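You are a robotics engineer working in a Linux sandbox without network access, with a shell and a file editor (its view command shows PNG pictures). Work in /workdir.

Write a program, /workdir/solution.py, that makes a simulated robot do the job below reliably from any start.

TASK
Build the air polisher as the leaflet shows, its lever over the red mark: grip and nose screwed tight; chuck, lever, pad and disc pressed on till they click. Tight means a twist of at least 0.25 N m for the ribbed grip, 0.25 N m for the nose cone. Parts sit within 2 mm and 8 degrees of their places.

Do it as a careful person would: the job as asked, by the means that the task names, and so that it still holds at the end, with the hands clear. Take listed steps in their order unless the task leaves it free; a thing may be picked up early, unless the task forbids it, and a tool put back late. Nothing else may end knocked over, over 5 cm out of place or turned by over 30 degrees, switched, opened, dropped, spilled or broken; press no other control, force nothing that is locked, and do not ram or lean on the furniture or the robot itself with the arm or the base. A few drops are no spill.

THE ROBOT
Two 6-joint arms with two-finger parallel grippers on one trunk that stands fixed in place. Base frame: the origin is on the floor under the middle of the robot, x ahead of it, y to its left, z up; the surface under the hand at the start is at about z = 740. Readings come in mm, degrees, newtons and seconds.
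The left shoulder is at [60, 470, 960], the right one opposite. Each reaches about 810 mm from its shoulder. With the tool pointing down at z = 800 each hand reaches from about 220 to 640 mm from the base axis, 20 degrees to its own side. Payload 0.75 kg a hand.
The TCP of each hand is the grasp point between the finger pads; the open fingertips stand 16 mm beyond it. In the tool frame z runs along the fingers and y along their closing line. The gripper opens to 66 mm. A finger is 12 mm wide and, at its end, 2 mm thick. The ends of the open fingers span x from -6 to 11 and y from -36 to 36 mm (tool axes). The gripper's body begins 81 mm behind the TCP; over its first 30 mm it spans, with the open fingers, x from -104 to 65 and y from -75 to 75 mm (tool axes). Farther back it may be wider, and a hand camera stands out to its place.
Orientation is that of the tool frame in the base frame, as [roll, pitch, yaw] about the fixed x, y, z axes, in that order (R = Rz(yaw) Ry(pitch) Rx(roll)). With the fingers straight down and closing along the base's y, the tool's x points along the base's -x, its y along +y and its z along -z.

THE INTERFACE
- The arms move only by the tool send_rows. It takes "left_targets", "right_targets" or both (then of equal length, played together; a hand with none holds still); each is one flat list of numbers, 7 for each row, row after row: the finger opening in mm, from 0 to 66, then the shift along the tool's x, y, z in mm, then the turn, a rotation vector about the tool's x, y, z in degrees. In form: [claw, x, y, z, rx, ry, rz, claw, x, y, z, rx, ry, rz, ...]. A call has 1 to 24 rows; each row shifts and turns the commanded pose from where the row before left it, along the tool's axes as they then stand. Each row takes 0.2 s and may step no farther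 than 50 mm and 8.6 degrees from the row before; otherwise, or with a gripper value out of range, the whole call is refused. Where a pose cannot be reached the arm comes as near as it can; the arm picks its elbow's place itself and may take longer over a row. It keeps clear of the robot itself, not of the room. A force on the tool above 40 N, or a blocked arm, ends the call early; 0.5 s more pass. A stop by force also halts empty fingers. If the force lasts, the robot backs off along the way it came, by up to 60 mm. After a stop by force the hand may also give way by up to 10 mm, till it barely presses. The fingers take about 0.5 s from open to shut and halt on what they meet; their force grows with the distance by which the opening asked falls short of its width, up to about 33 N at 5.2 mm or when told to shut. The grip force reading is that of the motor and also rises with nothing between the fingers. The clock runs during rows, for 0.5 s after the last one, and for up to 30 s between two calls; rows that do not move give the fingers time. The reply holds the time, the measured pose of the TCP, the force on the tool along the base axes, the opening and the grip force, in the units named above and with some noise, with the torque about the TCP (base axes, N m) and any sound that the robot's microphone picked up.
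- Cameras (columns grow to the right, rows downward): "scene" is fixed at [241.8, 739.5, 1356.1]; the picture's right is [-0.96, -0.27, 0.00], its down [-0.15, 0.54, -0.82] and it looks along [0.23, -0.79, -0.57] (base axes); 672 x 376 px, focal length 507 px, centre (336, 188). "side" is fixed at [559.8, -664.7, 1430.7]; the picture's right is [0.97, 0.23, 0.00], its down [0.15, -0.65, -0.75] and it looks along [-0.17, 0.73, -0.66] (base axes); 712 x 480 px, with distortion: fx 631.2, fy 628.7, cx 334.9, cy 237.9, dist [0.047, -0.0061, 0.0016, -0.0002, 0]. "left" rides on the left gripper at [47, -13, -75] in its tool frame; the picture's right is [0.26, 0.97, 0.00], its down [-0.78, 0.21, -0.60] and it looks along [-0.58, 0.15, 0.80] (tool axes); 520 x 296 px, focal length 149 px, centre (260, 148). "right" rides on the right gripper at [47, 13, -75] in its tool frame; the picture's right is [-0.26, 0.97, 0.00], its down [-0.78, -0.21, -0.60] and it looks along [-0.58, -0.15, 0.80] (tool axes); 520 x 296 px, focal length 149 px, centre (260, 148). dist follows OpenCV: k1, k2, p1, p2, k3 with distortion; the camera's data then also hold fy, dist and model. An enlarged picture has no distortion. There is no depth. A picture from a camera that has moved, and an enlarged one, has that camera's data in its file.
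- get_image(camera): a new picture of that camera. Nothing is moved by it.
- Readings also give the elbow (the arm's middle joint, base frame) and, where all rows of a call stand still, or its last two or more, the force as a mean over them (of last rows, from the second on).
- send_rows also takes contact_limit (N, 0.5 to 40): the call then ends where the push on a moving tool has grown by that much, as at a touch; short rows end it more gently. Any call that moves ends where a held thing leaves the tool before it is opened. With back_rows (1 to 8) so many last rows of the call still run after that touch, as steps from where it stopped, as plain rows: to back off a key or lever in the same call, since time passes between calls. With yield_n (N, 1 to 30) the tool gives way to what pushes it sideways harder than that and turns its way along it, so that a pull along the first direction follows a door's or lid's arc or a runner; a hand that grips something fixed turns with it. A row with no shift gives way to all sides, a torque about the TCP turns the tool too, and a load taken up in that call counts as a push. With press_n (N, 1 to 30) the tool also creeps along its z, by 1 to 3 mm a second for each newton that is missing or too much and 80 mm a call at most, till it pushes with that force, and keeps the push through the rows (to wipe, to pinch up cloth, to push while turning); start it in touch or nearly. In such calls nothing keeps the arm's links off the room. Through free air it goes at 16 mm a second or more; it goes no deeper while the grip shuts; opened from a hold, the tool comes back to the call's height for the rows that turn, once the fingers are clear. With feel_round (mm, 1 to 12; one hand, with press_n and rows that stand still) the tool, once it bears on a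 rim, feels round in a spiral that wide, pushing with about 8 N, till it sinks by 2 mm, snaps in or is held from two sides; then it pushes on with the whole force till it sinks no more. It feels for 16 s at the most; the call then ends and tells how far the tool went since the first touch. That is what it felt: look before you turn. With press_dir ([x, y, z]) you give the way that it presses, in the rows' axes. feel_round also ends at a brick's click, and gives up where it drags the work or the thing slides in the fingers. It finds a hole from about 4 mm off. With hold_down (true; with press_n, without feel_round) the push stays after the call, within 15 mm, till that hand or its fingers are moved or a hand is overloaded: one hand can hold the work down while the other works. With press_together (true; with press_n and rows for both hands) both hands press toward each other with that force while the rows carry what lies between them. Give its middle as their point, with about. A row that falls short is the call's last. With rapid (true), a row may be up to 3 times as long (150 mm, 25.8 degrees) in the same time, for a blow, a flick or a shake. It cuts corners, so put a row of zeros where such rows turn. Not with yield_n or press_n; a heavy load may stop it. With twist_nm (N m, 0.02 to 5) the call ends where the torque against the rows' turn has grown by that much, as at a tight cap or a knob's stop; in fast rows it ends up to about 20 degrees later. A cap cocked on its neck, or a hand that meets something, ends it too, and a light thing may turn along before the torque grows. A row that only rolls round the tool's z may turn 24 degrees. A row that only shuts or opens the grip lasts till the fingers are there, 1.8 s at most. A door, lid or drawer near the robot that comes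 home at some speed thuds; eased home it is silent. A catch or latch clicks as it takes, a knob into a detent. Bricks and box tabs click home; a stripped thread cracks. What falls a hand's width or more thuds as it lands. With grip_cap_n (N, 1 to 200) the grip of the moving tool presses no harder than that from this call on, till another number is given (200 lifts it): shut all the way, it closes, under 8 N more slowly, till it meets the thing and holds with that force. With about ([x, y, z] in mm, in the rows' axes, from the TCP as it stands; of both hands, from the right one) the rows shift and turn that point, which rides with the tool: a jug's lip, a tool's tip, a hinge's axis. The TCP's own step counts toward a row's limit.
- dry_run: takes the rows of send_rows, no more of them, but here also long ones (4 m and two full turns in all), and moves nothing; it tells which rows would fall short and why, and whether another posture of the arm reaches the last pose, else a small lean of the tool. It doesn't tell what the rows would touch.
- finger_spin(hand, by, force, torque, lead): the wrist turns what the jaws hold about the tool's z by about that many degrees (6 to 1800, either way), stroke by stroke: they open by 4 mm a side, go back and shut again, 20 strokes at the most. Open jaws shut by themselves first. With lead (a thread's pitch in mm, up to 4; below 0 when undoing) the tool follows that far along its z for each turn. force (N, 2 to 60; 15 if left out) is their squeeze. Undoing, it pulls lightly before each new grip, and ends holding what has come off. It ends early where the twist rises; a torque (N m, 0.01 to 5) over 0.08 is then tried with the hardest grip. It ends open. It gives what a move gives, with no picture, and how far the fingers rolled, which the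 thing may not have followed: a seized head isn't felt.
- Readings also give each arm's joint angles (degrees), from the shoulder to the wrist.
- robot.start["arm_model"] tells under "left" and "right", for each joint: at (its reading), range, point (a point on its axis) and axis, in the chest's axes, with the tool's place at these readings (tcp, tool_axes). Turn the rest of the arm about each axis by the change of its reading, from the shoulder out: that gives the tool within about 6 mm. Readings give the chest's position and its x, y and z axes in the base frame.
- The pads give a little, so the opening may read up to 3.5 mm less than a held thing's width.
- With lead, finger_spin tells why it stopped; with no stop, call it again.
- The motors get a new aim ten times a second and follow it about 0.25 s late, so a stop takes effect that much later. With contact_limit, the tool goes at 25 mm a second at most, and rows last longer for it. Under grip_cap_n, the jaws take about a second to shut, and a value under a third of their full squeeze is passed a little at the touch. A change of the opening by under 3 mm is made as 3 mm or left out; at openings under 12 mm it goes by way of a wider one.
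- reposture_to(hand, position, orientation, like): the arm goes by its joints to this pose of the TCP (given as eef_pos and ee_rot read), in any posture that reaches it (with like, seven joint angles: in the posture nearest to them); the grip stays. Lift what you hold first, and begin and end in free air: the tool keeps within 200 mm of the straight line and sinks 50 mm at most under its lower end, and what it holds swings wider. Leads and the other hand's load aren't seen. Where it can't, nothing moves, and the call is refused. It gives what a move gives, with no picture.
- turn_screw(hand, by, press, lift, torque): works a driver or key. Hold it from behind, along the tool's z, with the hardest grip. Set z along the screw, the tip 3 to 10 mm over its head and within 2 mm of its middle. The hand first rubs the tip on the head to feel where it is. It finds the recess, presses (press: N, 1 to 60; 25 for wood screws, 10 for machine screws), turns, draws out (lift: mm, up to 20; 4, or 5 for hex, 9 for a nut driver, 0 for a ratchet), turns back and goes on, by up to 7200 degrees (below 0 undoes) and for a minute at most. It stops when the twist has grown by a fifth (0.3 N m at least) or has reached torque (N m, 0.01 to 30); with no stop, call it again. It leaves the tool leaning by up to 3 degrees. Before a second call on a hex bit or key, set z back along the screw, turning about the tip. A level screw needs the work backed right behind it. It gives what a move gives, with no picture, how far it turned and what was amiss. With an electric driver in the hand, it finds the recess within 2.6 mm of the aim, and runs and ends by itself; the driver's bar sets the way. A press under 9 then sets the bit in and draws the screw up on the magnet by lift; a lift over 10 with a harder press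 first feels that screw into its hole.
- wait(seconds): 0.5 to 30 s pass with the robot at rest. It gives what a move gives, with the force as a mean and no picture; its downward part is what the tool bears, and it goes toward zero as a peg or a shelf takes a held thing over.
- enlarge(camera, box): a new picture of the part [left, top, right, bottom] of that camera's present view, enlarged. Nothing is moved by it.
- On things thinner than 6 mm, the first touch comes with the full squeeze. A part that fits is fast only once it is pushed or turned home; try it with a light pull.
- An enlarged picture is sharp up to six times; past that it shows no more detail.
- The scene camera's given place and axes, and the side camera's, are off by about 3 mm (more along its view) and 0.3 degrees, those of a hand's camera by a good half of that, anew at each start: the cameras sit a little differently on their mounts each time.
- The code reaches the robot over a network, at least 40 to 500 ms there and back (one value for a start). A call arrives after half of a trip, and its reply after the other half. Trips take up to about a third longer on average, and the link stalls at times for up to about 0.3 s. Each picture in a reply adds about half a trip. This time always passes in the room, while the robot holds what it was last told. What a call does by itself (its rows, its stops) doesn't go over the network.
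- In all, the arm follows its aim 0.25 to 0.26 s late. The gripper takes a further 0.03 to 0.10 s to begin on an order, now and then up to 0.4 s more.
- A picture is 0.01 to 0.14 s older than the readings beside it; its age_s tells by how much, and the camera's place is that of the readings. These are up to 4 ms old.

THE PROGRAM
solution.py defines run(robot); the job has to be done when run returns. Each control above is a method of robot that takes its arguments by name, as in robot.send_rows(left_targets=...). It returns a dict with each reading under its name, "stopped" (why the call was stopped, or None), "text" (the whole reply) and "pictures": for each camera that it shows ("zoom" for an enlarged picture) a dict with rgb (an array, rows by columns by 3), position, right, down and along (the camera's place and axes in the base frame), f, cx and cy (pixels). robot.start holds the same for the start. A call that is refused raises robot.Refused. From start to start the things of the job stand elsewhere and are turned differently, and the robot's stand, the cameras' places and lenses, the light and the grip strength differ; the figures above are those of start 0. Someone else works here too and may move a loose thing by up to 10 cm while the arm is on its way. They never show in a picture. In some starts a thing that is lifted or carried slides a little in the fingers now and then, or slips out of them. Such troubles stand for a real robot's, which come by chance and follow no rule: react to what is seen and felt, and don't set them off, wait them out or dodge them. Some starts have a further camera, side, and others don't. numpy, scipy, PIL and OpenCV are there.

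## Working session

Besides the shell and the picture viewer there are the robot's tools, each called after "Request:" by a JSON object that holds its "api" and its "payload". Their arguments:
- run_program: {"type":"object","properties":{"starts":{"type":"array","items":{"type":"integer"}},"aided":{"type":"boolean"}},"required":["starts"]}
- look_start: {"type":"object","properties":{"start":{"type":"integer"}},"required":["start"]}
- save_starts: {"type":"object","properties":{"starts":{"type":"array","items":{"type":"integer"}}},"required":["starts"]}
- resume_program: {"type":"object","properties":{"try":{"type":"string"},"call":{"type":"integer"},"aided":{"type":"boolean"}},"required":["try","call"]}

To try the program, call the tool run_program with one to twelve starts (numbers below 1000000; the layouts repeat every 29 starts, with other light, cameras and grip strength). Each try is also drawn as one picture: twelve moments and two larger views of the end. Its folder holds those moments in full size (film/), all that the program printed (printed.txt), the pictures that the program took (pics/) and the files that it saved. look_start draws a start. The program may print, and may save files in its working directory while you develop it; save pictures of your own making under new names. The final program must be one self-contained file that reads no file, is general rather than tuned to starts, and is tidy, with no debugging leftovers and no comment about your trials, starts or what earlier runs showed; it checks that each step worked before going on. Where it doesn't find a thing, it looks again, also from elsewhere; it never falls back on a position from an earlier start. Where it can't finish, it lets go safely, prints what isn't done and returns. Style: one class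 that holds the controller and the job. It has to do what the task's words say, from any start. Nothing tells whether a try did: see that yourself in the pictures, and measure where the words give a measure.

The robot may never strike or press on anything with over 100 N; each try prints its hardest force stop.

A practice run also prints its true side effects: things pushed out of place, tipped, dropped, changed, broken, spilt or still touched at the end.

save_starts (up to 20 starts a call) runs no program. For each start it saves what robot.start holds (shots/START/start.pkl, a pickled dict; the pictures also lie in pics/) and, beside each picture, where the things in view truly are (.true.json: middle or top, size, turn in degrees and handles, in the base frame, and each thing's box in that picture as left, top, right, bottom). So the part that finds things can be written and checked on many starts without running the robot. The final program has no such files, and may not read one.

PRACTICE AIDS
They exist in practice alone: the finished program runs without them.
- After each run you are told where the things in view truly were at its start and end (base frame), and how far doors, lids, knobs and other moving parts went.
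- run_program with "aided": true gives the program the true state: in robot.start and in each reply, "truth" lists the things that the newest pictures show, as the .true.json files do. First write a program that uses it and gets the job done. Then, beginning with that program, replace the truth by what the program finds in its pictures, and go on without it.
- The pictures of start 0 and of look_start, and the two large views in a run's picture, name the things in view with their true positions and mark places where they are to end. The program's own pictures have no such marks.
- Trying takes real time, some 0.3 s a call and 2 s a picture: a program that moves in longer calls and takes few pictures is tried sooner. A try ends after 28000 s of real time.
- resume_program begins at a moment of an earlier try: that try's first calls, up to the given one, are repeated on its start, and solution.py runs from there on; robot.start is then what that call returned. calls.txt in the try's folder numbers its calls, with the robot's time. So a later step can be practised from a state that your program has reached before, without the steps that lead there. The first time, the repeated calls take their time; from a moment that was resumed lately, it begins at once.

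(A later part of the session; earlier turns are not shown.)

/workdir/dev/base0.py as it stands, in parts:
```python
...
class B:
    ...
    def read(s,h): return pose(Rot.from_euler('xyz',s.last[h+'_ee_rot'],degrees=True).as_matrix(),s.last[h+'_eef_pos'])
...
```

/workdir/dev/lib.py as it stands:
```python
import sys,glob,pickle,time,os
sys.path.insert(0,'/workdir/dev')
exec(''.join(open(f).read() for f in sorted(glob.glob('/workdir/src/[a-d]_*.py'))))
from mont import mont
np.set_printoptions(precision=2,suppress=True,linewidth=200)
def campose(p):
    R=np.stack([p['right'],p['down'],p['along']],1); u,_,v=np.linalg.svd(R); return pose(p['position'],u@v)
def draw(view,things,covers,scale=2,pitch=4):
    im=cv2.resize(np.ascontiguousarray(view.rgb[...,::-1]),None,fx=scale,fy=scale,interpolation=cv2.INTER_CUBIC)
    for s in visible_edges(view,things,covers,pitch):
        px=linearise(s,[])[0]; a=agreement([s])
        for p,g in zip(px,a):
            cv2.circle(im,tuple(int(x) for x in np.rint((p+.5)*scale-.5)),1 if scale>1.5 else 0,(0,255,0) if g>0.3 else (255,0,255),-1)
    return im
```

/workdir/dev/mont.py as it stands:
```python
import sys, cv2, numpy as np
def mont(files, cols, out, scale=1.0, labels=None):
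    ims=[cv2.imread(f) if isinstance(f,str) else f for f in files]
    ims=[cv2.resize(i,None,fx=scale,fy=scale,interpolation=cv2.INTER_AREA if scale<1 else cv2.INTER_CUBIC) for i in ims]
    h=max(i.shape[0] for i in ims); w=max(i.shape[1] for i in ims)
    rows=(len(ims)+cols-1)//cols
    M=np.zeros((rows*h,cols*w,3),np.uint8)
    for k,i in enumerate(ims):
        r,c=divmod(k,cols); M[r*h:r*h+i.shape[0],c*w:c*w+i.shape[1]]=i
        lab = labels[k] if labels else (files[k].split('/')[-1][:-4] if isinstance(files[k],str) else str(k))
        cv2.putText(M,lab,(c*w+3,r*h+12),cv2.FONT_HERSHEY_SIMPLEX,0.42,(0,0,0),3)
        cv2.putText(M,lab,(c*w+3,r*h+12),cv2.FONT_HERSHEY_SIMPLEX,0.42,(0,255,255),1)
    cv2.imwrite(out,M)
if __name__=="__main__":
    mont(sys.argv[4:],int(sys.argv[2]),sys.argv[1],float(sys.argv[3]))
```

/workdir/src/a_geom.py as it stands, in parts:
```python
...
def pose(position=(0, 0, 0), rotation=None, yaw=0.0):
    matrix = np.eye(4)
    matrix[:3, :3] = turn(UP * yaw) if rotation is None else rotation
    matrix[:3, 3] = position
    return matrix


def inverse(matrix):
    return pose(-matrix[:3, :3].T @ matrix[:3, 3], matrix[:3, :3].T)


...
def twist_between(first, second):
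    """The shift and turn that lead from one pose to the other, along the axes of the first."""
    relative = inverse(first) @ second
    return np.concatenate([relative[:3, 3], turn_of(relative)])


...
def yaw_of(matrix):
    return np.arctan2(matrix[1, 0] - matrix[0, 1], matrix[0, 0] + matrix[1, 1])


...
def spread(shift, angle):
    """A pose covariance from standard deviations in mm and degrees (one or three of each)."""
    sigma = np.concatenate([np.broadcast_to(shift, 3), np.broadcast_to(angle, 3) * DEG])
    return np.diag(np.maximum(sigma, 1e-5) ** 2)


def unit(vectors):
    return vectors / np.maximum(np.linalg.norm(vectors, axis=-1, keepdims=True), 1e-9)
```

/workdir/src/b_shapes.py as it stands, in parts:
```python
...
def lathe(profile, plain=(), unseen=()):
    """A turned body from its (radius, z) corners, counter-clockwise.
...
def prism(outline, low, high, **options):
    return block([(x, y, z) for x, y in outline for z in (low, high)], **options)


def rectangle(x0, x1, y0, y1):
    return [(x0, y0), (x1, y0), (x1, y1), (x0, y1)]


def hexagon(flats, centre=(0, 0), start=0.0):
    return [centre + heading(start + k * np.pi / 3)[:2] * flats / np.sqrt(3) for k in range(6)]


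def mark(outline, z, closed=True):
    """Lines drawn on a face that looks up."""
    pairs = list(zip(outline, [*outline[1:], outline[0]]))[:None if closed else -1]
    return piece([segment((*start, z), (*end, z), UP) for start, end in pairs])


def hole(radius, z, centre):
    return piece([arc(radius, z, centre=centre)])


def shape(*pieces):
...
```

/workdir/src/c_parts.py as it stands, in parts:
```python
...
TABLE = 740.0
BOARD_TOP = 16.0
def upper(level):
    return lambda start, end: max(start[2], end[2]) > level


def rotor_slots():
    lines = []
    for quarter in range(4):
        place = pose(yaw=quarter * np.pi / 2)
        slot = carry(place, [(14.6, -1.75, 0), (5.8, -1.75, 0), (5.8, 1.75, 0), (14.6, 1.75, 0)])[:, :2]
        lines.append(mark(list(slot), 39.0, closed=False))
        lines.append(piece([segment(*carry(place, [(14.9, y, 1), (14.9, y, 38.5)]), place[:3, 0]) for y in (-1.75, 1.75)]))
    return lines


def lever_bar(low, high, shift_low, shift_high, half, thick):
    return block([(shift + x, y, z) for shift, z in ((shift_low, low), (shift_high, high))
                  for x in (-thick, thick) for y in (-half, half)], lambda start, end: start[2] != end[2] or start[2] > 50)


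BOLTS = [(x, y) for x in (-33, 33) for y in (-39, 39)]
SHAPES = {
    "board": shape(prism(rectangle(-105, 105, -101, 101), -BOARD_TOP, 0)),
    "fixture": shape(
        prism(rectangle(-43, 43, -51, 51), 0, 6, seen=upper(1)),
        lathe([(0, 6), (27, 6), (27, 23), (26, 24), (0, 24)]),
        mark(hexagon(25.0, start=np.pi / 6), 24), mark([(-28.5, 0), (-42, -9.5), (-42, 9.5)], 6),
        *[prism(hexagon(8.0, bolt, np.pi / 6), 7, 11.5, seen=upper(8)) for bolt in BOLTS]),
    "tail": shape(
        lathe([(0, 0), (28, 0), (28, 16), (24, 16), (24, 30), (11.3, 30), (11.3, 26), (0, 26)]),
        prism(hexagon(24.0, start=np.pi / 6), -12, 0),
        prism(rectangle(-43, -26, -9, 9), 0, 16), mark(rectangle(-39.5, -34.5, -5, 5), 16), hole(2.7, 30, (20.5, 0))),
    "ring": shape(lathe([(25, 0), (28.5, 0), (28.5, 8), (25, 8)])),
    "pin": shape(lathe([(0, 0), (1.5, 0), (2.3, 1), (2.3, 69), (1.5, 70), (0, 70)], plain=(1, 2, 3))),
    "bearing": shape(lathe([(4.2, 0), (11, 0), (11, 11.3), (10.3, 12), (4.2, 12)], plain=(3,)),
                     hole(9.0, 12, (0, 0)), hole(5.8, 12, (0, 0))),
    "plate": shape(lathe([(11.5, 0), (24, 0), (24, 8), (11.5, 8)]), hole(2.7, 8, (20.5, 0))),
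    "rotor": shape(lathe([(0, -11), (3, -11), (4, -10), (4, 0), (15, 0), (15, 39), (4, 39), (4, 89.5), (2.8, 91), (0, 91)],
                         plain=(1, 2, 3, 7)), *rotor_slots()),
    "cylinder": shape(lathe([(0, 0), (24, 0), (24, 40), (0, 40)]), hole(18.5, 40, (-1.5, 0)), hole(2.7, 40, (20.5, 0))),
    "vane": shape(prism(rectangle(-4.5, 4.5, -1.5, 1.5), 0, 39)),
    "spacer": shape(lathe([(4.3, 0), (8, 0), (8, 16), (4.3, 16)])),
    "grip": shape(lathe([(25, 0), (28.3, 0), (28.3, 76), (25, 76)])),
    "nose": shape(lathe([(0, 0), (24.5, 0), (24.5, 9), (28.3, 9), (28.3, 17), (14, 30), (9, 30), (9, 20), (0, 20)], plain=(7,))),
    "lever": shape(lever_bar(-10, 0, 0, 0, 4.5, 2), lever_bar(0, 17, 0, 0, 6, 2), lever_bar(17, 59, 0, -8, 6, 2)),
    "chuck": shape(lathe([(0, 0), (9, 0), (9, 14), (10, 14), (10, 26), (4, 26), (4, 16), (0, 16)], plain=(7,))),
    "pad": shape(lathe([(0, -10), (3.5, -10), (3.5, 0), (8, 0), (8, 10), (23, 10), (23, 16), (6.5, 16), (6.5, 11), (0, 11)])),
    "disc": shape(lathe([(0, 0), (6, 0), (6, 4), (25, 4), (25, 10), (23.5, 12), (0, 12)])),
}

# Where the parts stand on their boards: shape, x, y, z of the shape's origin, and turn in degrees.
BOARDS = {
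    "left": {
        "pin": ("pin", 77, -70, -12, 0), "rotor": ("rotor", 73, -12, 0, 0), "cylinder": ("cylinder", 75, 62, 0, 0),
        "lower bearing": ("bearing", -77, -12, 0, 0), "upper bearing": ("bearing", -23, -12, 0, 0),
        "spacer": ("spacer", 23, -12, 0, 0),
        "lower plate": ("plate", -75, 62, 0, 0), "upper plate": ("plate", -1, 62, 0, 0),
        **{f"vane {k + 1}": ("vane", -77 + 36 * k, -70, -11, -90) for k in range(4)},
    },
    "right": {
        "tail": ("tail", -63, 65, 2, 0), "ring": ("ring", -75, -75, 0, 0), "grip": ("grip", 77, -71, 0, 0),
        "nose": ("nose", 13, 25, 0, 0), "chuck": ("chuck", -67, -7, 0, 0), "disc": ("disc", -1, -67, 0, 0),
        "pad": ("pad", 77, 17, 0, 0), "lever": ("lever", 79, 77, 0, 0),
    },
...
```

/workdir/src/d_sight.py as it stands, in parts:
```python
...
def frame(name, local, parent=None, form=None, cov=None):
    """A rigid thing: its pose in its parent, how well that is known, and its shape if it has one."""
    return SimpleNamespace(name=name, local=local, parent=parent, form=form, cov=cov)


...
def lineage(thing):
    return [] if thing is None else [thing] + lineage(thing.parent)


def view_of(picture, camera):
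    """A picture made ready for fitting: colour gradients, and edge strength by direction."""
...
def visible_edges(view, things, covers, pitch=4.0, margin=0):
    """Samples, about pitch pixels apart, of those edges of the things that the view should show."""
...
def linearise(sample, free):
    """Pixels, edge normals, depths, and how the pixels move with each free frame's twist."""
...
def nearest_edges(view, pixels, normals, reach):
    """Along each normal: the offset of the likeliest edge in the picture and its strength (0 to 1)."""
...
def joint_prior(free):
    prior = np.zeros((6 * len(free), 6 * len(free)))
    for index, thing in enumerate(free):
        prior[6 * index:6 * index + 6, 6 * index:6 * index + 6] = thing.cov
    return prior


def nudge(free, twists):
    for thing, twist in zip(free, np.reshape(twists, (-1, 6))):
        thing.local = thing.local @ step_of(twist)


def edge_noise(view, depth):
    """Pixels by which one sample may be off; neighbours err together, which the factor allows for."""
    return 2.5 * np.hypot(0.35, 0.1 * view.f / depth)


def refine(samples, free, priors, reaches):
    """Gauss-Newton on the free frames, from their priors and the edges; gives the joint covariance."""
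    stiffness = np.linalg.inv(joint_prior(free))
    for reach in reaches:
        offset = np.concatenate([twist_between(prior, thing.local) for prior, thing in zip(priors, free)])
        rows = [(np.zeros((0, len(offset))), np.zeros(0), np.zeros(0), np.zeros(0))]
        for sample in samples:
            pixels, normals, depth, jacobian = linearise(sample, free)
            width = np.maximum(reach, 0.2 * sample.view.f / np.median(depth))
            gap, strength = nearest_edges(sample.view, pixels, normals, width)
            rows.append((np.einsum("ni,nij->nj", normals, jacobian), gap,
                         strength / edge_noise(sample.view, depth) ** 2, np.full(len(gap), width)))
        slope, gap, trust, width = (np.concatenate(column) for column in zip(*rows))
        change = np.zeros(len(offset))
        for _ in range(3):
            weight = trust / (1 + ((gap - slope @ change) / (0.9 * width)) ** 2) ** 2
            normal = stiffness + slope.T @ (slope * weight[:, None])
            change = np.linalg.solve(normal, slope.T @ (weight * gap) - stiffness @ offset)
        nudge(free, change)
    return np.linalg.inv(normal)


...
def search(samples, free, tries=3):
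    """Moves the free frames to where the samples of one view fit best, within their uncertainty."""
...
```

```bash
cd /workdir; python3 - <<'EOF'
import re
s=open('src/c_parts.py').read()
a=s.index('    "tail": shape('); b=s.index('    "ring"')
s=s[:a]+'''    "tail": shape(
        lathe([(0, 0), (28, 0), (28, 15), (23, 15), (23, 23), (23.8, 23), (23.8, 31), (11.3, 31), (11.3, 27), (0, 27)], plain=(4,)),
        prism(hexagon(24.0, start=np.pi / 6), -22, 0),
        prism(rectangle(-43, -26, -8.7, 8.7), 0, 14), mark(rectangle(-39.5, -34.2, -5, 5), 14), hole(2.7, 31, (20, 0))),
'''+s[b:]
s=s.replace('(20.5, 0)','(20, 0)')
s=s.replace('"tail": ("tail", -63, 65, 2, 0)','"tail": ("tail", -63, 65, 11, 0)')
a=s.index('    "nose": shape('); b=s.index('}\n\n# Where')
s=s[:a]+'''    "nose": shape(lathe([(0, 0), (24.5, 0), (24.5, 11), (28.3, 11), (28.3, 19), (14, 30), (9, 30), (9, 20), (0, 20)], plain=(7,))),
    "lever": shape(lever_bar(-10, 0, 0, 0, 4.5, 2), lever_bar(0, 17, 0, 0, 6, 2), lever_bar(17, 69, 0, -9, 6, 2)),
    "chuck": shape(lathe([(0, 0), (9, 0), (9, 17), (10, 17), (10, 30), (4, 30), (4, 16), (0, 16)], plain=(7,))),
    "pad": shape(lathe([(0, -10), (3.5, -10), (3.5, 0), (8, 0), (8, 14), (23, 14), (23, 20), (6.5, 20), (6.5, 15), (0, 15)])),
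    "disc": shape(lathe([(0, 0), (6, 0), (6, 10), (25, 10), (25, 16), (23.5, 18), (0, 18)])),
'''+s[b:]
open('src/c_parts.py','w').write(s)
EOF
cat > dev/bundle.py <<'EOF'
from lib import *
import copy
fix=frame('fixture',pose((497,0,TABLE)),form=SHAPES['fixture'],cov=spread((3,3,0),(0,0,1)))
def mk(h,ref,xy,yaw,sig):
    T=pose((*xy,TABLE+BOARD_TOP),yaw=yaw*DEG)@pose((-BOARDS[h][ref][1],-BOARDS[h][ref][2],0))
    b=frame(h+' board',T,form=SHAPES['board'],cov=spread((sig,sig,0),(0,0,sig))); L=[b]
    for n,(sh,x,y,z,a) in BOARDS[h].items():
        sg=.08 if h=='left' or n in('ring','grip','nose') else 3
        L.append(frame(n,pose((x,y,z),yaw=a*DEG),b,SHAPES[sh],spread((sg,sg,0),(0,0,.3))))
    return L
Lb=mk('left','rotor',(530,171),-1.7,.1); Rb=mk('right','nose',(422,-163),-4.2,.5)
things=[fix]+Lb+Rb
by={t.name:t for t in things}
groups=[]
for run in ('005','006'):
  st,log=pickle.load(open(f'../runs/{run}_start0/log.pkl','rb')); n=0
  for l in log:
    if l[0]=='move': last=l[3]
    if l[0]!='move' and l[3].startswith('fing'): continue
    if l[0]=='pic':
        cam=frame('cam',campose(l[2]),cov=spread(4,.4) if l[1] in('scene','side') else spread(8,4)); groups.append([l[1],cam,[],[],last,campose(l[2]),run])
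        if l[1]!='side': groups[-1][2].append(view_of(l[2],cam)); groups[-1][3].append('full')
    if l[0]=='zoom':
        if l[1] in('scene','side') and l[3] in ('bear1','spacer','plate2','vane1'): continue
        c=frame('z',inverse(groups[-1][5])@campose(l[2]),cam)
        groups[-1][2].append(view_of(l[2],c)); groups[-1][3].append(l[3])
moved=lambda g: g[6]=='005' and g[4]['time']>92
def seen(g):
    return [fix]+Rb if moved(g) else things
for g in groups:
    name,cam,views,tags,rd,T0,run=g
    k=tags.index('fix') if name=='side' else 0
    if os.path.exists('cams2.pkl'): cam.local=pickle.load(open('cams2.pkl','rb'))[[id(x) for x in groups].index(id(g))]
    else:
        use=[t for t in seen(g) if t.name not in('chuck','pad','disc','lever')]
        search(visible_edges(views[k],use,things,margin=20),[cam])
        refine([s for v in views for s in visible_edges(v,use,things)],[cam],[T0],(4,3,2,1.5,1,1))
    for v in views: v.maps={}; v.tensor=None
groups_used=[g for g in groups if not(moved(g) and g[0]=='left' and g[3][-1]!='fix')]
free=[g[1] for g in groups_used]+things; pri=[g[5] for g in groups_used]+[t.local for t in things]
idx={id(t):6*i for i,t in enumerate(free)}; n=6*len(free); base={}
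for k,f in SHAPES.items(): base[id(f)]=n; n+=2*(f.curves+len(f.flanks))
off=np.zeros(n); orig={k:copy.deepcopy(f) for k,f in SHAPES.items()}
def basis(t):
    v=abs(t[:,2])>0.7
    e1=np.where(v[:,None],[1,0,0],unit(np.cross(t,UP))); e2=np.where(v[:,None],[0,1,0],UP); return e1,e2
sig=np.full(n,1.5); sig[base[id(SHAPES['board'])]+1:base[id(SHAPES['board'])]+24:2]=0.01
for it,reach in enumerate([float(x) for x in sys.argv[1].split(',')]):
    H=np.zeros((n,n)); b=np.zeros(n); H[:6*len(free),:6*len(free)]=np.linalg.inv(joint_prior(free))
    off[:6*len(free)]=np.concatenate([twist_between(p,t.local) for p,t in zip(pri,free)])
    i=np.arange(6*len(free),n); H[i,i]=1/sig[i]**2; b=-H@off; cnt=np.zeros(n); good=np.zeros(n)
    for g in groups_used:
        for v in g[2]:
            for s in visible_edges(v,seen(g),things,5):
                fr=[g[1]]+lineage(s.thing); px,nr,d,J=linearise(s,fr); J=np.einsum('ni,nij->nj',nr,J)
                scale=v.f/np.median(d); w=max(1,reach*scale)
                gap,stn=nearest_edges(v,px,nr,w); W=stn/edge_noise(v,d)**2/(1+(gap/(.9*w))**2)**2
                if v.f<200: W*=.3
                f=s.thing.form; e1,e2=basis(s.tangents); fl=s.labels>=f.curves
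                e1[fl]=unit(s.points[fl]*(1,1,0)); e2[fl]=0
                nc=2*(f.curves+len(f.flanks)); K=np.zeros((len(px),nc)); r=np.arange(len(px))
                K[r,2*s.labels]=(J[:,6:9]*e1).sum(1); K[r,2*s.labels+1]=(J[:,6:9]*e2).sum(1)
                A=np.hstack([J,K]); cols=np.concatenate([idx[id(t)]+np.arange(6) for t in fr]+[base[id(f)]+np.arange(nc)])
                H[np.ix_(cols,cols)]+=A.T@(A*W[:,None]); b[cols]+=A.T@(W*gap)
                if scale>2: np.add.at(cnt,base[id(f)]+2*s.labels,1); np.add.at(good,base[id(f)]+2*s.labels,stn*np.exp(-.5*(gap/max(1,.3*scale))**2))
    dx=np.linalg.solve(H,b); nudge(free,dx[:6*len(free)]); off+=dx
    for k,f in SHAPES.items():
        o=orig[k]; e1,e2=basis(o.tangents); B=base[id(f)]
        f.points=o.points+e1*off[B+2*o.labels][:,None]+e2*off[B+2*o.labels+1][:,None]
        f.flanks=[(a+off[B+2*(f.curves+j)],b_,c+off[B+2*(f.curves+j)],d) for j,(a,b_,c,d) in enumerate(o.flanks)]
sd=np.sqrt(np.diag(np.linalg.inv(H)))
for k,f in SHAPES.items():
    B=base[id(f)]; out=[]; o=orig[k]
    if len(sys.argv)>2 and k not in sys.argv[2].split(','): continue
    for c in range(f.curves+len(f.flanks)):
        i=B+2*c
        if cnt[i]<25: continue
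        q=f'[{good[i]/cnt[i]:.1f}]'
        if c>=f.curves: out.append(f'flank z{o.flanks[c-f.curves][1]:g} r{f.flanks[c-f.curves][0]:.2f}{q}'); continue
        P=f.points[f.labels==c]; t=f.tangents[f.labels==c]; m=P.mean(0)
        if abs(t[0]@t[len(t)//4])<.9: out.append(f'r{np.linalg.norm((P-m)[:,:2],axis=1).mean():.2f} z{m[2]:.2f}{"@%g"%round(m[0],1) if abs(m[0])>.1 else ""}{q}')
        elif k!='fixture' or c<17: out.append(f'L({m[0]:.1f},{m[1]:.1f},{m[2]:.1f}){q}')
    print(k,':','; '.join(out))
for t in things:
    if t.parent is None or t.parent is Rb[0]: print(t.name,t.local[:3,3],round(yaw_of(t.local)/DEG,2),end=' | ')
pickle.dump([g[1].local for g in groups],open('cams2.pkl','wb'))
pickle.dump([(g[0],g[4],g[5],g[1].local,g[6]) for g in groups_used],open('armdata.pkl','wb'))
G=groups; pick=[(1,'tail'),(1,'nose'),(1,'chuck'),(1,'disc'),(1,'pad'),(1,'lever'),(-3,'nose'),(-3,'pad'),(-4,'tail'),(-4,'chuck'),(-2,'lever'),(0,'fix')]
ims=[draw(G[i][2][G[i][3].index(t)],things,things,1.5 if i<0 else 1.2) for i,t in pick]
mont([im[im.shape[0]//2-220:im.shape[0]//2+220,im.shape[1]//2-235:im.shape[1]//2+235] for im in ims],4,'m1.png')
EOF
cd dev; rm -f cams2.pkl; time python3 bundle.py 1.5,1.5,1,1,.7,.5,.4,.3
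```

```text
board : L(104.9,0.0,-16.0)[0.0]; L(-0.0,-100.5,-16.0)[0.4]; L(-104.5,0.0,-16.0)[0.1]; L(104.0,-101.0,-8.0)[0.2]; L(-104.5,-101.0,-8.0)[0.1]; L(-0.0,-100.3,-0.0)[0.3]; L(-106.3,101.0,-8.0)[0.2]; L(-104.5,0.0,-0.0)[0.4]; L(104.7,101.0,-8.0)[0.2]; L(105.6,0.0,-0.0)[0.3]; L(-0.0,99.9,0.0)[0.2]
fixture : L(-0.0,-49.7,7.4)[0.5]; L(-43.9,-0.0,7.2)[0.6]; L(43.5,-0.0,7.6)[0.5]; L(-0.0,50.0,7.3)[0.6]; r27.07 z26.82[0.4]; r27.07 z26.82[0.4]; L(6.1,10.5,24.5)[0.1]; L(-6.2,10.7,27.8)[0.8]; L(-12.2,0.0,27.6)[0.6]; L(-6.6,-11.5,24.7)[0.1]; L(6.2,-10.7,27.7)[0.8]; L(12.5,0.0,27.5)[0.5]; flank z6 r26.84[0.3]
tail : r27.87 z0.57[0.2]; r27.87 z15.05[0.3]; r23.61 z15.43[0.2]; r23.82 z23.54[0.3]; r22.95 z31.66[0.3]; r10.82 z31.08[0.3]; r11.31 z27.65[0.3]; L(-34.5,8.8,-0.5)[0.0]; L(-34.5,-8.9,-0.1)[0.3]; L(-43.2,-9.7,7.0)[0.2]; L(-34.5,-8.7,15.2)[0.3]; L(-42.5,8.9,7.0)[0.0]; L(-42.4,-0.0,15.0)[0.5]; L(-34.5,9.6,14.4)[0.2]; L(-36.9,-4.1,14.3)[0.2]; L(-33.1,0.0,14.9)[0.5]; L(-38.9,0.0,13.8)[0.3]; r2.41 z31.48@20[0.4]; flank z15 r23.85[0.3]; flank z23 r23.91[0.3]
ring : r28.06 z8.91[0.3]; r24.55 z8.01[0.4]; flank z0 r28.29[0.1]
pin : r1.51 z70.30[0.4]; flank z1 r2.48[0.5]
bearing : r10.97 z11.14[0.4]; r4.28 z11.19[0.7]; r9.19 z12.02[0.6]; r6.16 z12.38[0.5]; flank z0 r10.83[0.2]
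plate : r23.91 z7.83[0.5]; r11.56 z7.78[0.5]; r2.68 z8.05@20[0.7]; flank z0 r23.70[0.4]
rotor : r14.94 z39.61[0.4]; r3.89 z40.14[0.6]; r2.80 z91.46[0.3]; L(10.2,-1.8,40.2)[0.9]; L(10.2,1.8,40.2)[0.7]; L(15.3,-0.8,19.8)[0.4]; L(15.4,3.1,19.8)[0.3]; L(1.8,10.2,40.0)[0.8]; L(-1.9,10.2,40.1)[0.8]; L(1.7,14.9,19.8)[0.7]; L(-1.9,14.8,19.8)[0.6]; L(-10.2,1.8,40.2)[0.8]; L(-10.2,-1.8,40.1)[0.8]; L(-15.0,1.7,19.8)[0.7]; L(-15.1,-1.8,19.8)[0.5]; L(-1.7,-10.2,39.8)[0.7]; L(-1.2,-10.2,43.6)[0.4]; L(-1.7,-14.7,19.8)[0.4]; L(-1.7,-15.4,19.8)[0.4]; flank z0 r14.77[0.3]; flank z39 r3.94[0.5]
cylinder : r23.91 z40.47[0.6]; r18.50 z39.73@-1.5[0.4]; r2.72 z40.71@20[0.7]; flank z0 r23.82[0.3]
vane : L(-4.6,-1.7,19.5)[0.1]; L(0.0,-1.7,38.6)[0.5]; L(5.1,-1.7,19.5)[0.6]; L(5.1,0.0,38.6)[0.4]; L(5.1,-1.7,19.5)[0.6]; L(-4.4,0.0,38.7)[0.3]; L(-4.1,1.4,19.5)[0.6]; L(-0.0,0.8,39.5)[0.4]
spacer : r7.96 z15.69[0.6]; r4.30 z15.21[0.6]; flank z0 r7.77[0.5]
grip : r28.23 z0.78[0.3]; r27.98 z76.09[0.3]; r25.26 z76.67[0.3]; flank z0 r28.06[0.3]
nose : r28.17 z11.04[0.1]; r28.28 z21.64[0.3]; r14.04 z30.76[0.4]; r8.61 z30.66[0.6]; flank z11 r28.21[0.3]; flank z19 r31.24[0.3]
lever : L(2.5,-5.0,8.5)[0.4]; L(-1.0,-7.0,8.5)[0.1]; L(1.8,7.0,8.5)[0.2]; L(-1.6,6.6,8.5)[0.3]; L(-3.3,-6.0,43.0)[0.3]; L(-5.9,-6.7,43.0)[0.2]; L(-9.0,-6.3,69.0)[0.2]; L(-11.1,0.0,69.9)[0.3]; L(-6.6,6.5,43.0)[0.4]; L(-8.1,-0.0,69.7)[0.3]; L(-9.0,4.8,69.1)[0.2]; L(-2.5,5.9,43.0)[0.2]
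chuck : r9.48 z16.97[0.3]; r10.05 z29.76[0.0]; r4.27 z29.87[0.1]; flank z0 r8.83[0.3]; flank z17 r9.85[0.2]
pad : r22.92 z14.36[0.1]; r23.03 z19.97[0.5]; r5.63 z19.70[0.4]; flank z0 r7.86[0.1]; flank z14 r22.93[0.4]
disc : r24.23 z18.23[0.1]; r24.34 z19.80[0.1]; flank z10 r25.44[0.1]
fixture [494.91  -0.42 740.  ] 0.11 | left board [457.43 185.16 756.  ] -1.62 | right board [ 406.13 -186.86  756.  ] -3.62 | tail [-62.34  64.88  11.  ] 0.08 | ring [-74.61 -74.81  -0.  ] -0.0 | grip [ 77.24 -70.85   0.  ] 0.0 | nose [13.53 24.99  0.  ] -0.0 | chuck [-66.59  -5.99  -0.  ] -0.0 | disc [  0.22 -68.63  -0.  ] -0.0 | pad [77.92 13.08 -0.  ] -0.0 | lever [79.11 76.52  0.  ] -0.17 | 
real	1m12.030s
user	2m11.403s
sys	0m1.258s
```

View /workdir/dev/m1.png

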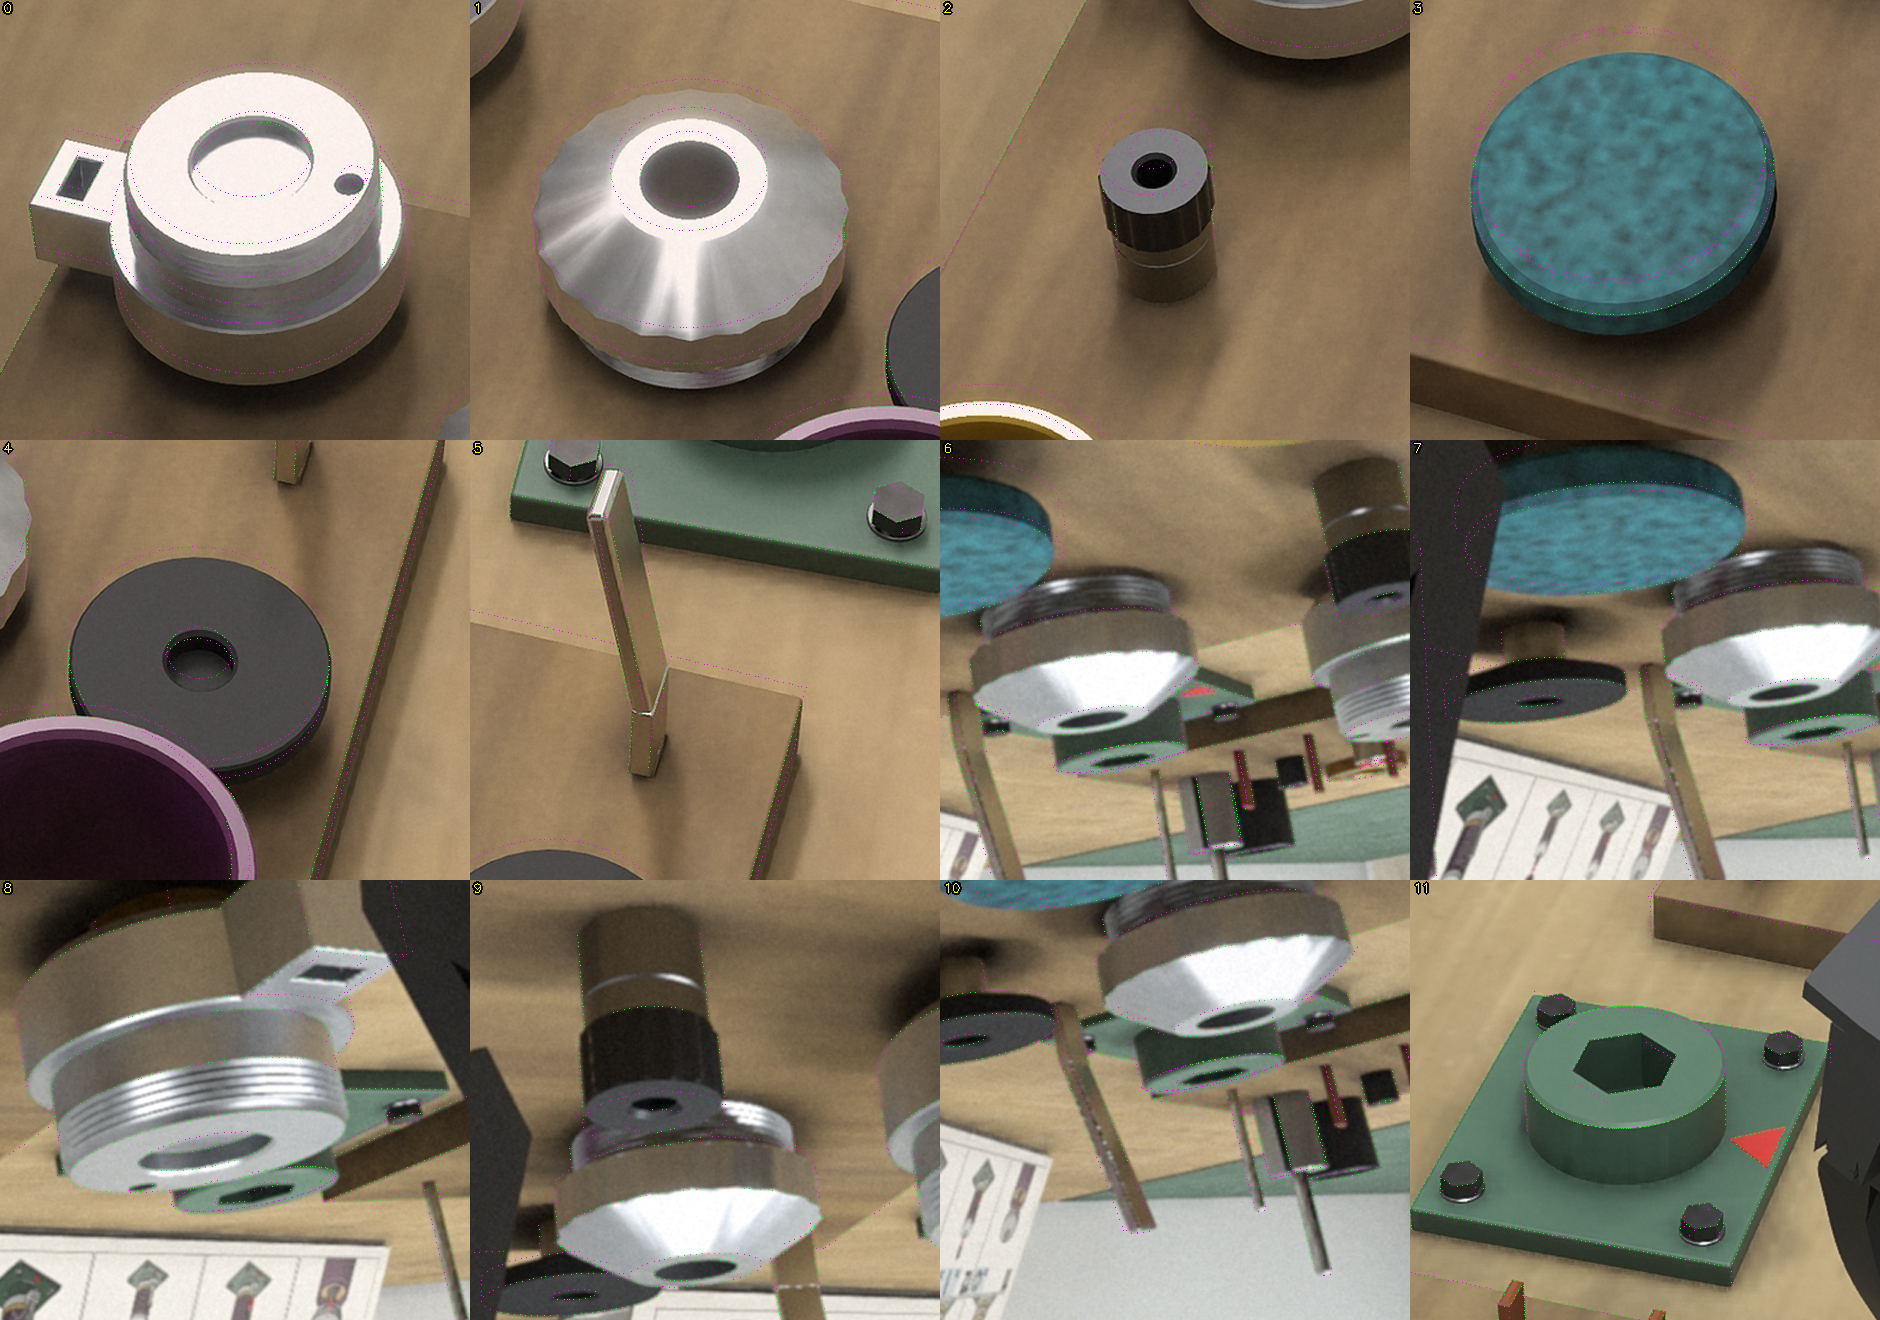

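```bash
cd /workdir; python3 - <<'EOF'
s=open('src/c_parts.py').read()
a=s.index('BOLTS ='); b=s.index('# Where')
s=s[:a]+'''BOLTS = [(x, y) for x in (-33, 33) for y in (-39, 39)]
SHAPES = {
    "board": shape(prism(rectangle(-105, 105, -100, 100), -BOARD_TOP, 0)),
    "fixture": shape(
        prism(rectangle(-44, 44, -50, 50), 0, 7.5, seen=upper(1)),
        lathe([(0, 8), (27, 8), (27, 27), (26, 28), (0, 28)]),
        mark(hexagon(24.7, start=np.pi / 6), 28), mark([(-29, 0), (-42, -9), (-42, 9)], 8),
        *[prism(hexagon(8.0, bolt, np.pi / 6), 9, 13, seen=upper(10)) for bolt in BOLTS]),
    "tail": shape(
        lathe([(0, 0), (28, 0), (28, 15), (23.8, 15), (23.8, 30), (23, 31), (11.3, 31), (11.3, 27), (0, 27)], plain=(4,)),
        prism(hexagon(24.0, start=np.pi / 6), -22, 0),
        prism(rectangle(-43, -26, -9, 9), 0, 15), mark(rectangle(-38.9, -33.5, -5, 5), 15), hole(2.6, 31, (20, 0))),
    "ring": shape(lathe([(24.5, 0), (28.3, 0), (28.3, 8), (24.5, 8)])),
    "pin": shape(lathe([(0, 0), (1.5, 0), (2.5, 1), (2.5, 69), (1.5, 70), (0, 70)], plain=(1, 2, 3))),
    "bearing": shape(lathe([(4.2, 0), (11, 0), (11, 11.2), (10.2, 12), (4.8, 12), (4.2, 11.3)], plain=(3, 4)),
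                     hole(9.2, 12, (0, 0)), hole(6.1, 12, (0, 0))),
    "plate": shape(lathe([(11.5, 0), (24, 0), (24, 7.8), (11.5, 7.8)]), hole(2.7, 8, (20, 0))),
    "rotor": shape(lathe([(0, -11), (3, -11), (4, -10), (4, 0), (15, 0), (15, 39.6), (4, 39.6), (4, 89.5), (2.8, 91), (0, 91)],
                         plain=(1, 2, 3, 7)), *rotor_slots()),
    "cylinder": shape(lathe([(0, 0), (24, 0), (24, 40), (0, 40)]), hole(18.5, 40, (-1.5, 0)), hole(2.7, 40, (20, 0))),
    "vane": shape(prism(rectangle(-4.6, 4.6, -1.5, 1.5), 0, 39)),
    "spacer": shape(lathe([(4.3, 0), (8, 0), (8, 15.7), (4.3, 15.7)])),
    "grip": shape(lathe([(25, 0), (28.2, 0), (28.2, 76), (25, 76)])),
    "nose": shape(lathe([(0, 0), (24.5, 0), (24.5, 9), (28.3, 9), (28.3, 18), (14, 30), (8.7, 30), (8.7, 20), (0, 20)], plain=(7,), unseen=(4,))),
    "lever": shape(lever_bar(-10, 0, 0, 0, 4.5, 2), lever_bar(0, 17, 0, 0, 6, 2), lever_bar(17, 69, 0, -9, 6, 2)),
    "chuck": shape(lathe([(0, 0), (9, 0), (9, 16), (10, 16), (10, 28), (4, 28), (4, 16), (0, 16)], plain=(7,))),
    "pad": shape(lathe([(0, -10), (3.5, -10), (3.5, 0), (8, 0), (8, 12), (23, 12), (23, 18), (6.5, 18), (6.5, 13), (0, 13)])),
    "disc": shape(lathe([(0, 0), (6, 0), (6, 9), (25, 9), (25, 15), (23.5, 17), (0, 17)])),
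}

'''+s[b:]
s=s.replace('-70, -11, -90','-70.5, -11, -90').replace('39.0, closed','39.6, closed').replace('"disc", -1, -67','"disc", 0, -70').replace('"pad", 77, 17','"pad", 77, 13').replace('-67, -7, 0','-67, -8, 0')
open('src/c_parts.py','w').write(s)
s=open('dev/bundle.py').read()
s=s.replace("search(visible_edges(views[k],use,things,margin=20),[cam])","k=tags.index('tail') if name=='side' else k; search(visible_edges(views[k],use,things,margin=20),[cam])").replace('(497,0,TABLE)','(495,-.4,TABLE)')
open('dev/bundle.py','w').write(s)
EOF
cd dev; rm -f cams2.pkl; time python3 bundle.py 1.2,1,1,.7,.5,.4,.3,.3
```

```text
board : L(105.6,0.0,-16.0)[0.5]; L(0.0,98.8,-16.0)[0.2]; L(-0.0,-100.1,-16.0)[0.5]; L(105.2,-100.0,-8.0)[0.2]; L(-104.9,-100.0,-8.0)[0.3]; L(-0.0,-100.4,-0.0)[0.4]; L(-104.5,100.0,-8.0)[0.2]; L(-104.8,0.0,0.0)[0.4]; L(104.1,100.0,-8.0)[0.5]; L(104.5,0.0,0.0)[0.3]; L(-0.0,99.7,-0.0)[0.3]
fixture : L(0.0,-49.7,7.8)[0.6]; L(-43.9,-0.0,7.5)[0.6]; L(43.3,-0.0,8.1)[0.5]; L(0.0,49.9,7.6)[0.6]; r26.99 z8.22[0.5]; r27.03 z27.15[0.5]; r27.04 z27.16[0.5]; L(6.1,10.6,28.0)[0.7]; L(-6.1,10.6,28.1)[0.8]; L(-12.3,0.0,28.4)[0.7]; L(-6.1,-10.6,28.4)[0.6]; L(6.1,-10.6,28.1)[0.7]; L(12.4,0.0,28.0)[0.6]; flank z8 r26.85[0.3]
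tail : r27.91 z0.22[0.4]; r27.86 z14.69[0.4]; r23.82 z15.24[0.2]; r23.04 z31.43[0.4]; r11.03 z30.79[0.3]; r11.16 z27.48[0.3]; L(-34.5,9.2,-0.3)[0.0]; L(-34.5,-8.8,-0.5)[0.4]; L(-42.8,-0.0,-0.3)[0.2]; L(-42.8,-8.9,7.5)[0.3]; L(-34.5,-8.7,14.8)[0.4]; L(-42.8,9.0,7.5)[0.0]; L(-42.7,-0.0,14.8)[0.5]; L(-25.2,-0.0,16.2)[0.1]; L(-34.5,8.9,15.2)[0.3]; L(-36.2,-4.9,15.3)[0.3]; L(-33.4,0.0,14.8)[0.5]; L(-38.5,0.0,15.3)[0.5]; r2.43 z31.27@20[0.4]; flank z0 r27.84[0.2]; flank z15 r23.95[0.3]
ring : r28.18 z0.26[0.2]; r28.04 z8.53[0.4]; r24.51 z7.57[0.5]
pin : r1.51 z70.18[0.4]; flank z1 r2.48[0.6]
bearing : r10.90 z11.01[0.4]; r4.22 z11.28[0.7]; r9.20 z11.99[0.6]; r6.33 z12.05[0.6]; flank z0 r10.95[0.2]
plate : r23.84 z7.62[0.5]; r11.49 z7.39[0.6]; r2.69 z7.94@20[0.7]; flank z0 r23.82[0.3]
rotor : r14.95 z39.50[0.5]; r4.00 z40.11[0.6]; r2.73 z91.22[0.3]; L(10.2,-1.9,40.0)[0.8]; L(10.2,1.7,40.0)[0.6]; L(15.3,-0.9,19.8)[0.4]; L(15.1,3.6,19.8)[0.4]; L(1.8,10.2,39.8)[0.8]; L(-1.9,10.2,40.0)[0.8]; L(1.7,14.8,19.8)[0.7]; L(-1.9,14.7,19.8)[0.6]; L(-10.2,1.7,40.0)[0.8]; L(-10.2,-1.9,40.0)[0.8]; L(-15.0,1.6,19.8)[0.6]; L(-15.1,-1.9,19.8)[0.6]; L(-1.9,-10.2,40.0)[0.7]; L(-1.4,-10.2,43.7)[0.3]; L(-1.9,-15.1,19.8)[0.5]; L(-1.9,-15.3,19.8)[0.4]; flank z0 r14.75[0.3]; flank z39.6 r3.98[0.6]
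cylinder : r23.91 z40.20[0.6]; r2.73 z40.45@20[0.7]; flank z0 r23.84[0.3]
vane : L(-5.7,-1.4,19.5)[0.1]; L(0.0,-1.7,38.6)[0.5]; L(4.7,-1.8,19.5)[0.7]; L(4.6,0.0,38.7)[0.4]; L(4.7,-1.8,19.5)[0.7]; L(-4.9,0.0,38.7)[0.3]; L(-4.8,1.2,19.5)[0.6]; L(0.0,0.6,39.5)[0.4]
spacer : r7.97 z15.58[0.5]; r4.17 z15.30[0.6]; flank z0 r7.78[0.5]
grip : r28.04 z76.22[0.5]; r25.49 z76.39[0.5]; flank z0 r28.21[0.3]
nose : r28.00 z8.83[0.1]; r28.19 z21.36[0.4]; r14.01 z30.52[0.4]; r8.73 z30.42[0.7]; flank z9 r28.13[0.2]
lever : L(3.1,-3.5,8.5)[0.3]; L(-2.0,-6.7,8.5)[0.2]; L(1.9,6.7,8.5)[0.3]; L(-2.0,6.1,8.5)[0.3]; L(-3.7,-6.6,43.0)[0.3]; L(-4.7,-6.8,43.0)[0.3]; L(-9.0,-6.6,69.2)[0.2]; L(-10.1,0.0,69.9)[0.4]; L(-6.6,6.1,43.0)[0.4]; L(-9.2,-0.0,69.7)[0.4]; L(-9.0,6.1,68.9)[0.3]; L(-2.6,5.3,43.0)[0.1]
chuck : r9.74 z16.56[0.1]; r3.98 z27.52[0.2]; flank z0 r8.85[0.3]; flank z16 r9.85[0.2]
pad : r22.67 z11.96[0.0]; r22.98 z19.84[0.6]; r5.81 z19.47[0.4]; flank z0 r7.78[0.0]; flank z12 r22.87[0.5]
disc : r23.94 z7.44[0.0]; r25.33 z16.21[0.1]; r24.04 z18.26[0.2]; flank z9 r25.37[0.1]
fixture [494.44  -0.22 740.  ] 0.05 | left board [457.43 185.22 756.  ] -1.7 | right board [ 406.16 -188.23  756.  ] -3.57 | tail [-62.34  65.22  11.  ] 0.09 | ring [-74.35 -74.78   0.  ] -0.0 | grip [ 77.35 -70.63   0.  ] -0.0 | nose [13.53 25.23  0.  ] 0.0 | chuck [-66.35  -5.81  -0.  ] -0.0 | disc [  0.78 -69.15   0.  ] 0.0 | pad [77.57 13.4  -0.  ] -0.0 | lever [79.41 77.59 -0.  ] -0.1 | 
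real	1m11.489s
user	2m9.708s
sys	0m1.260s
```

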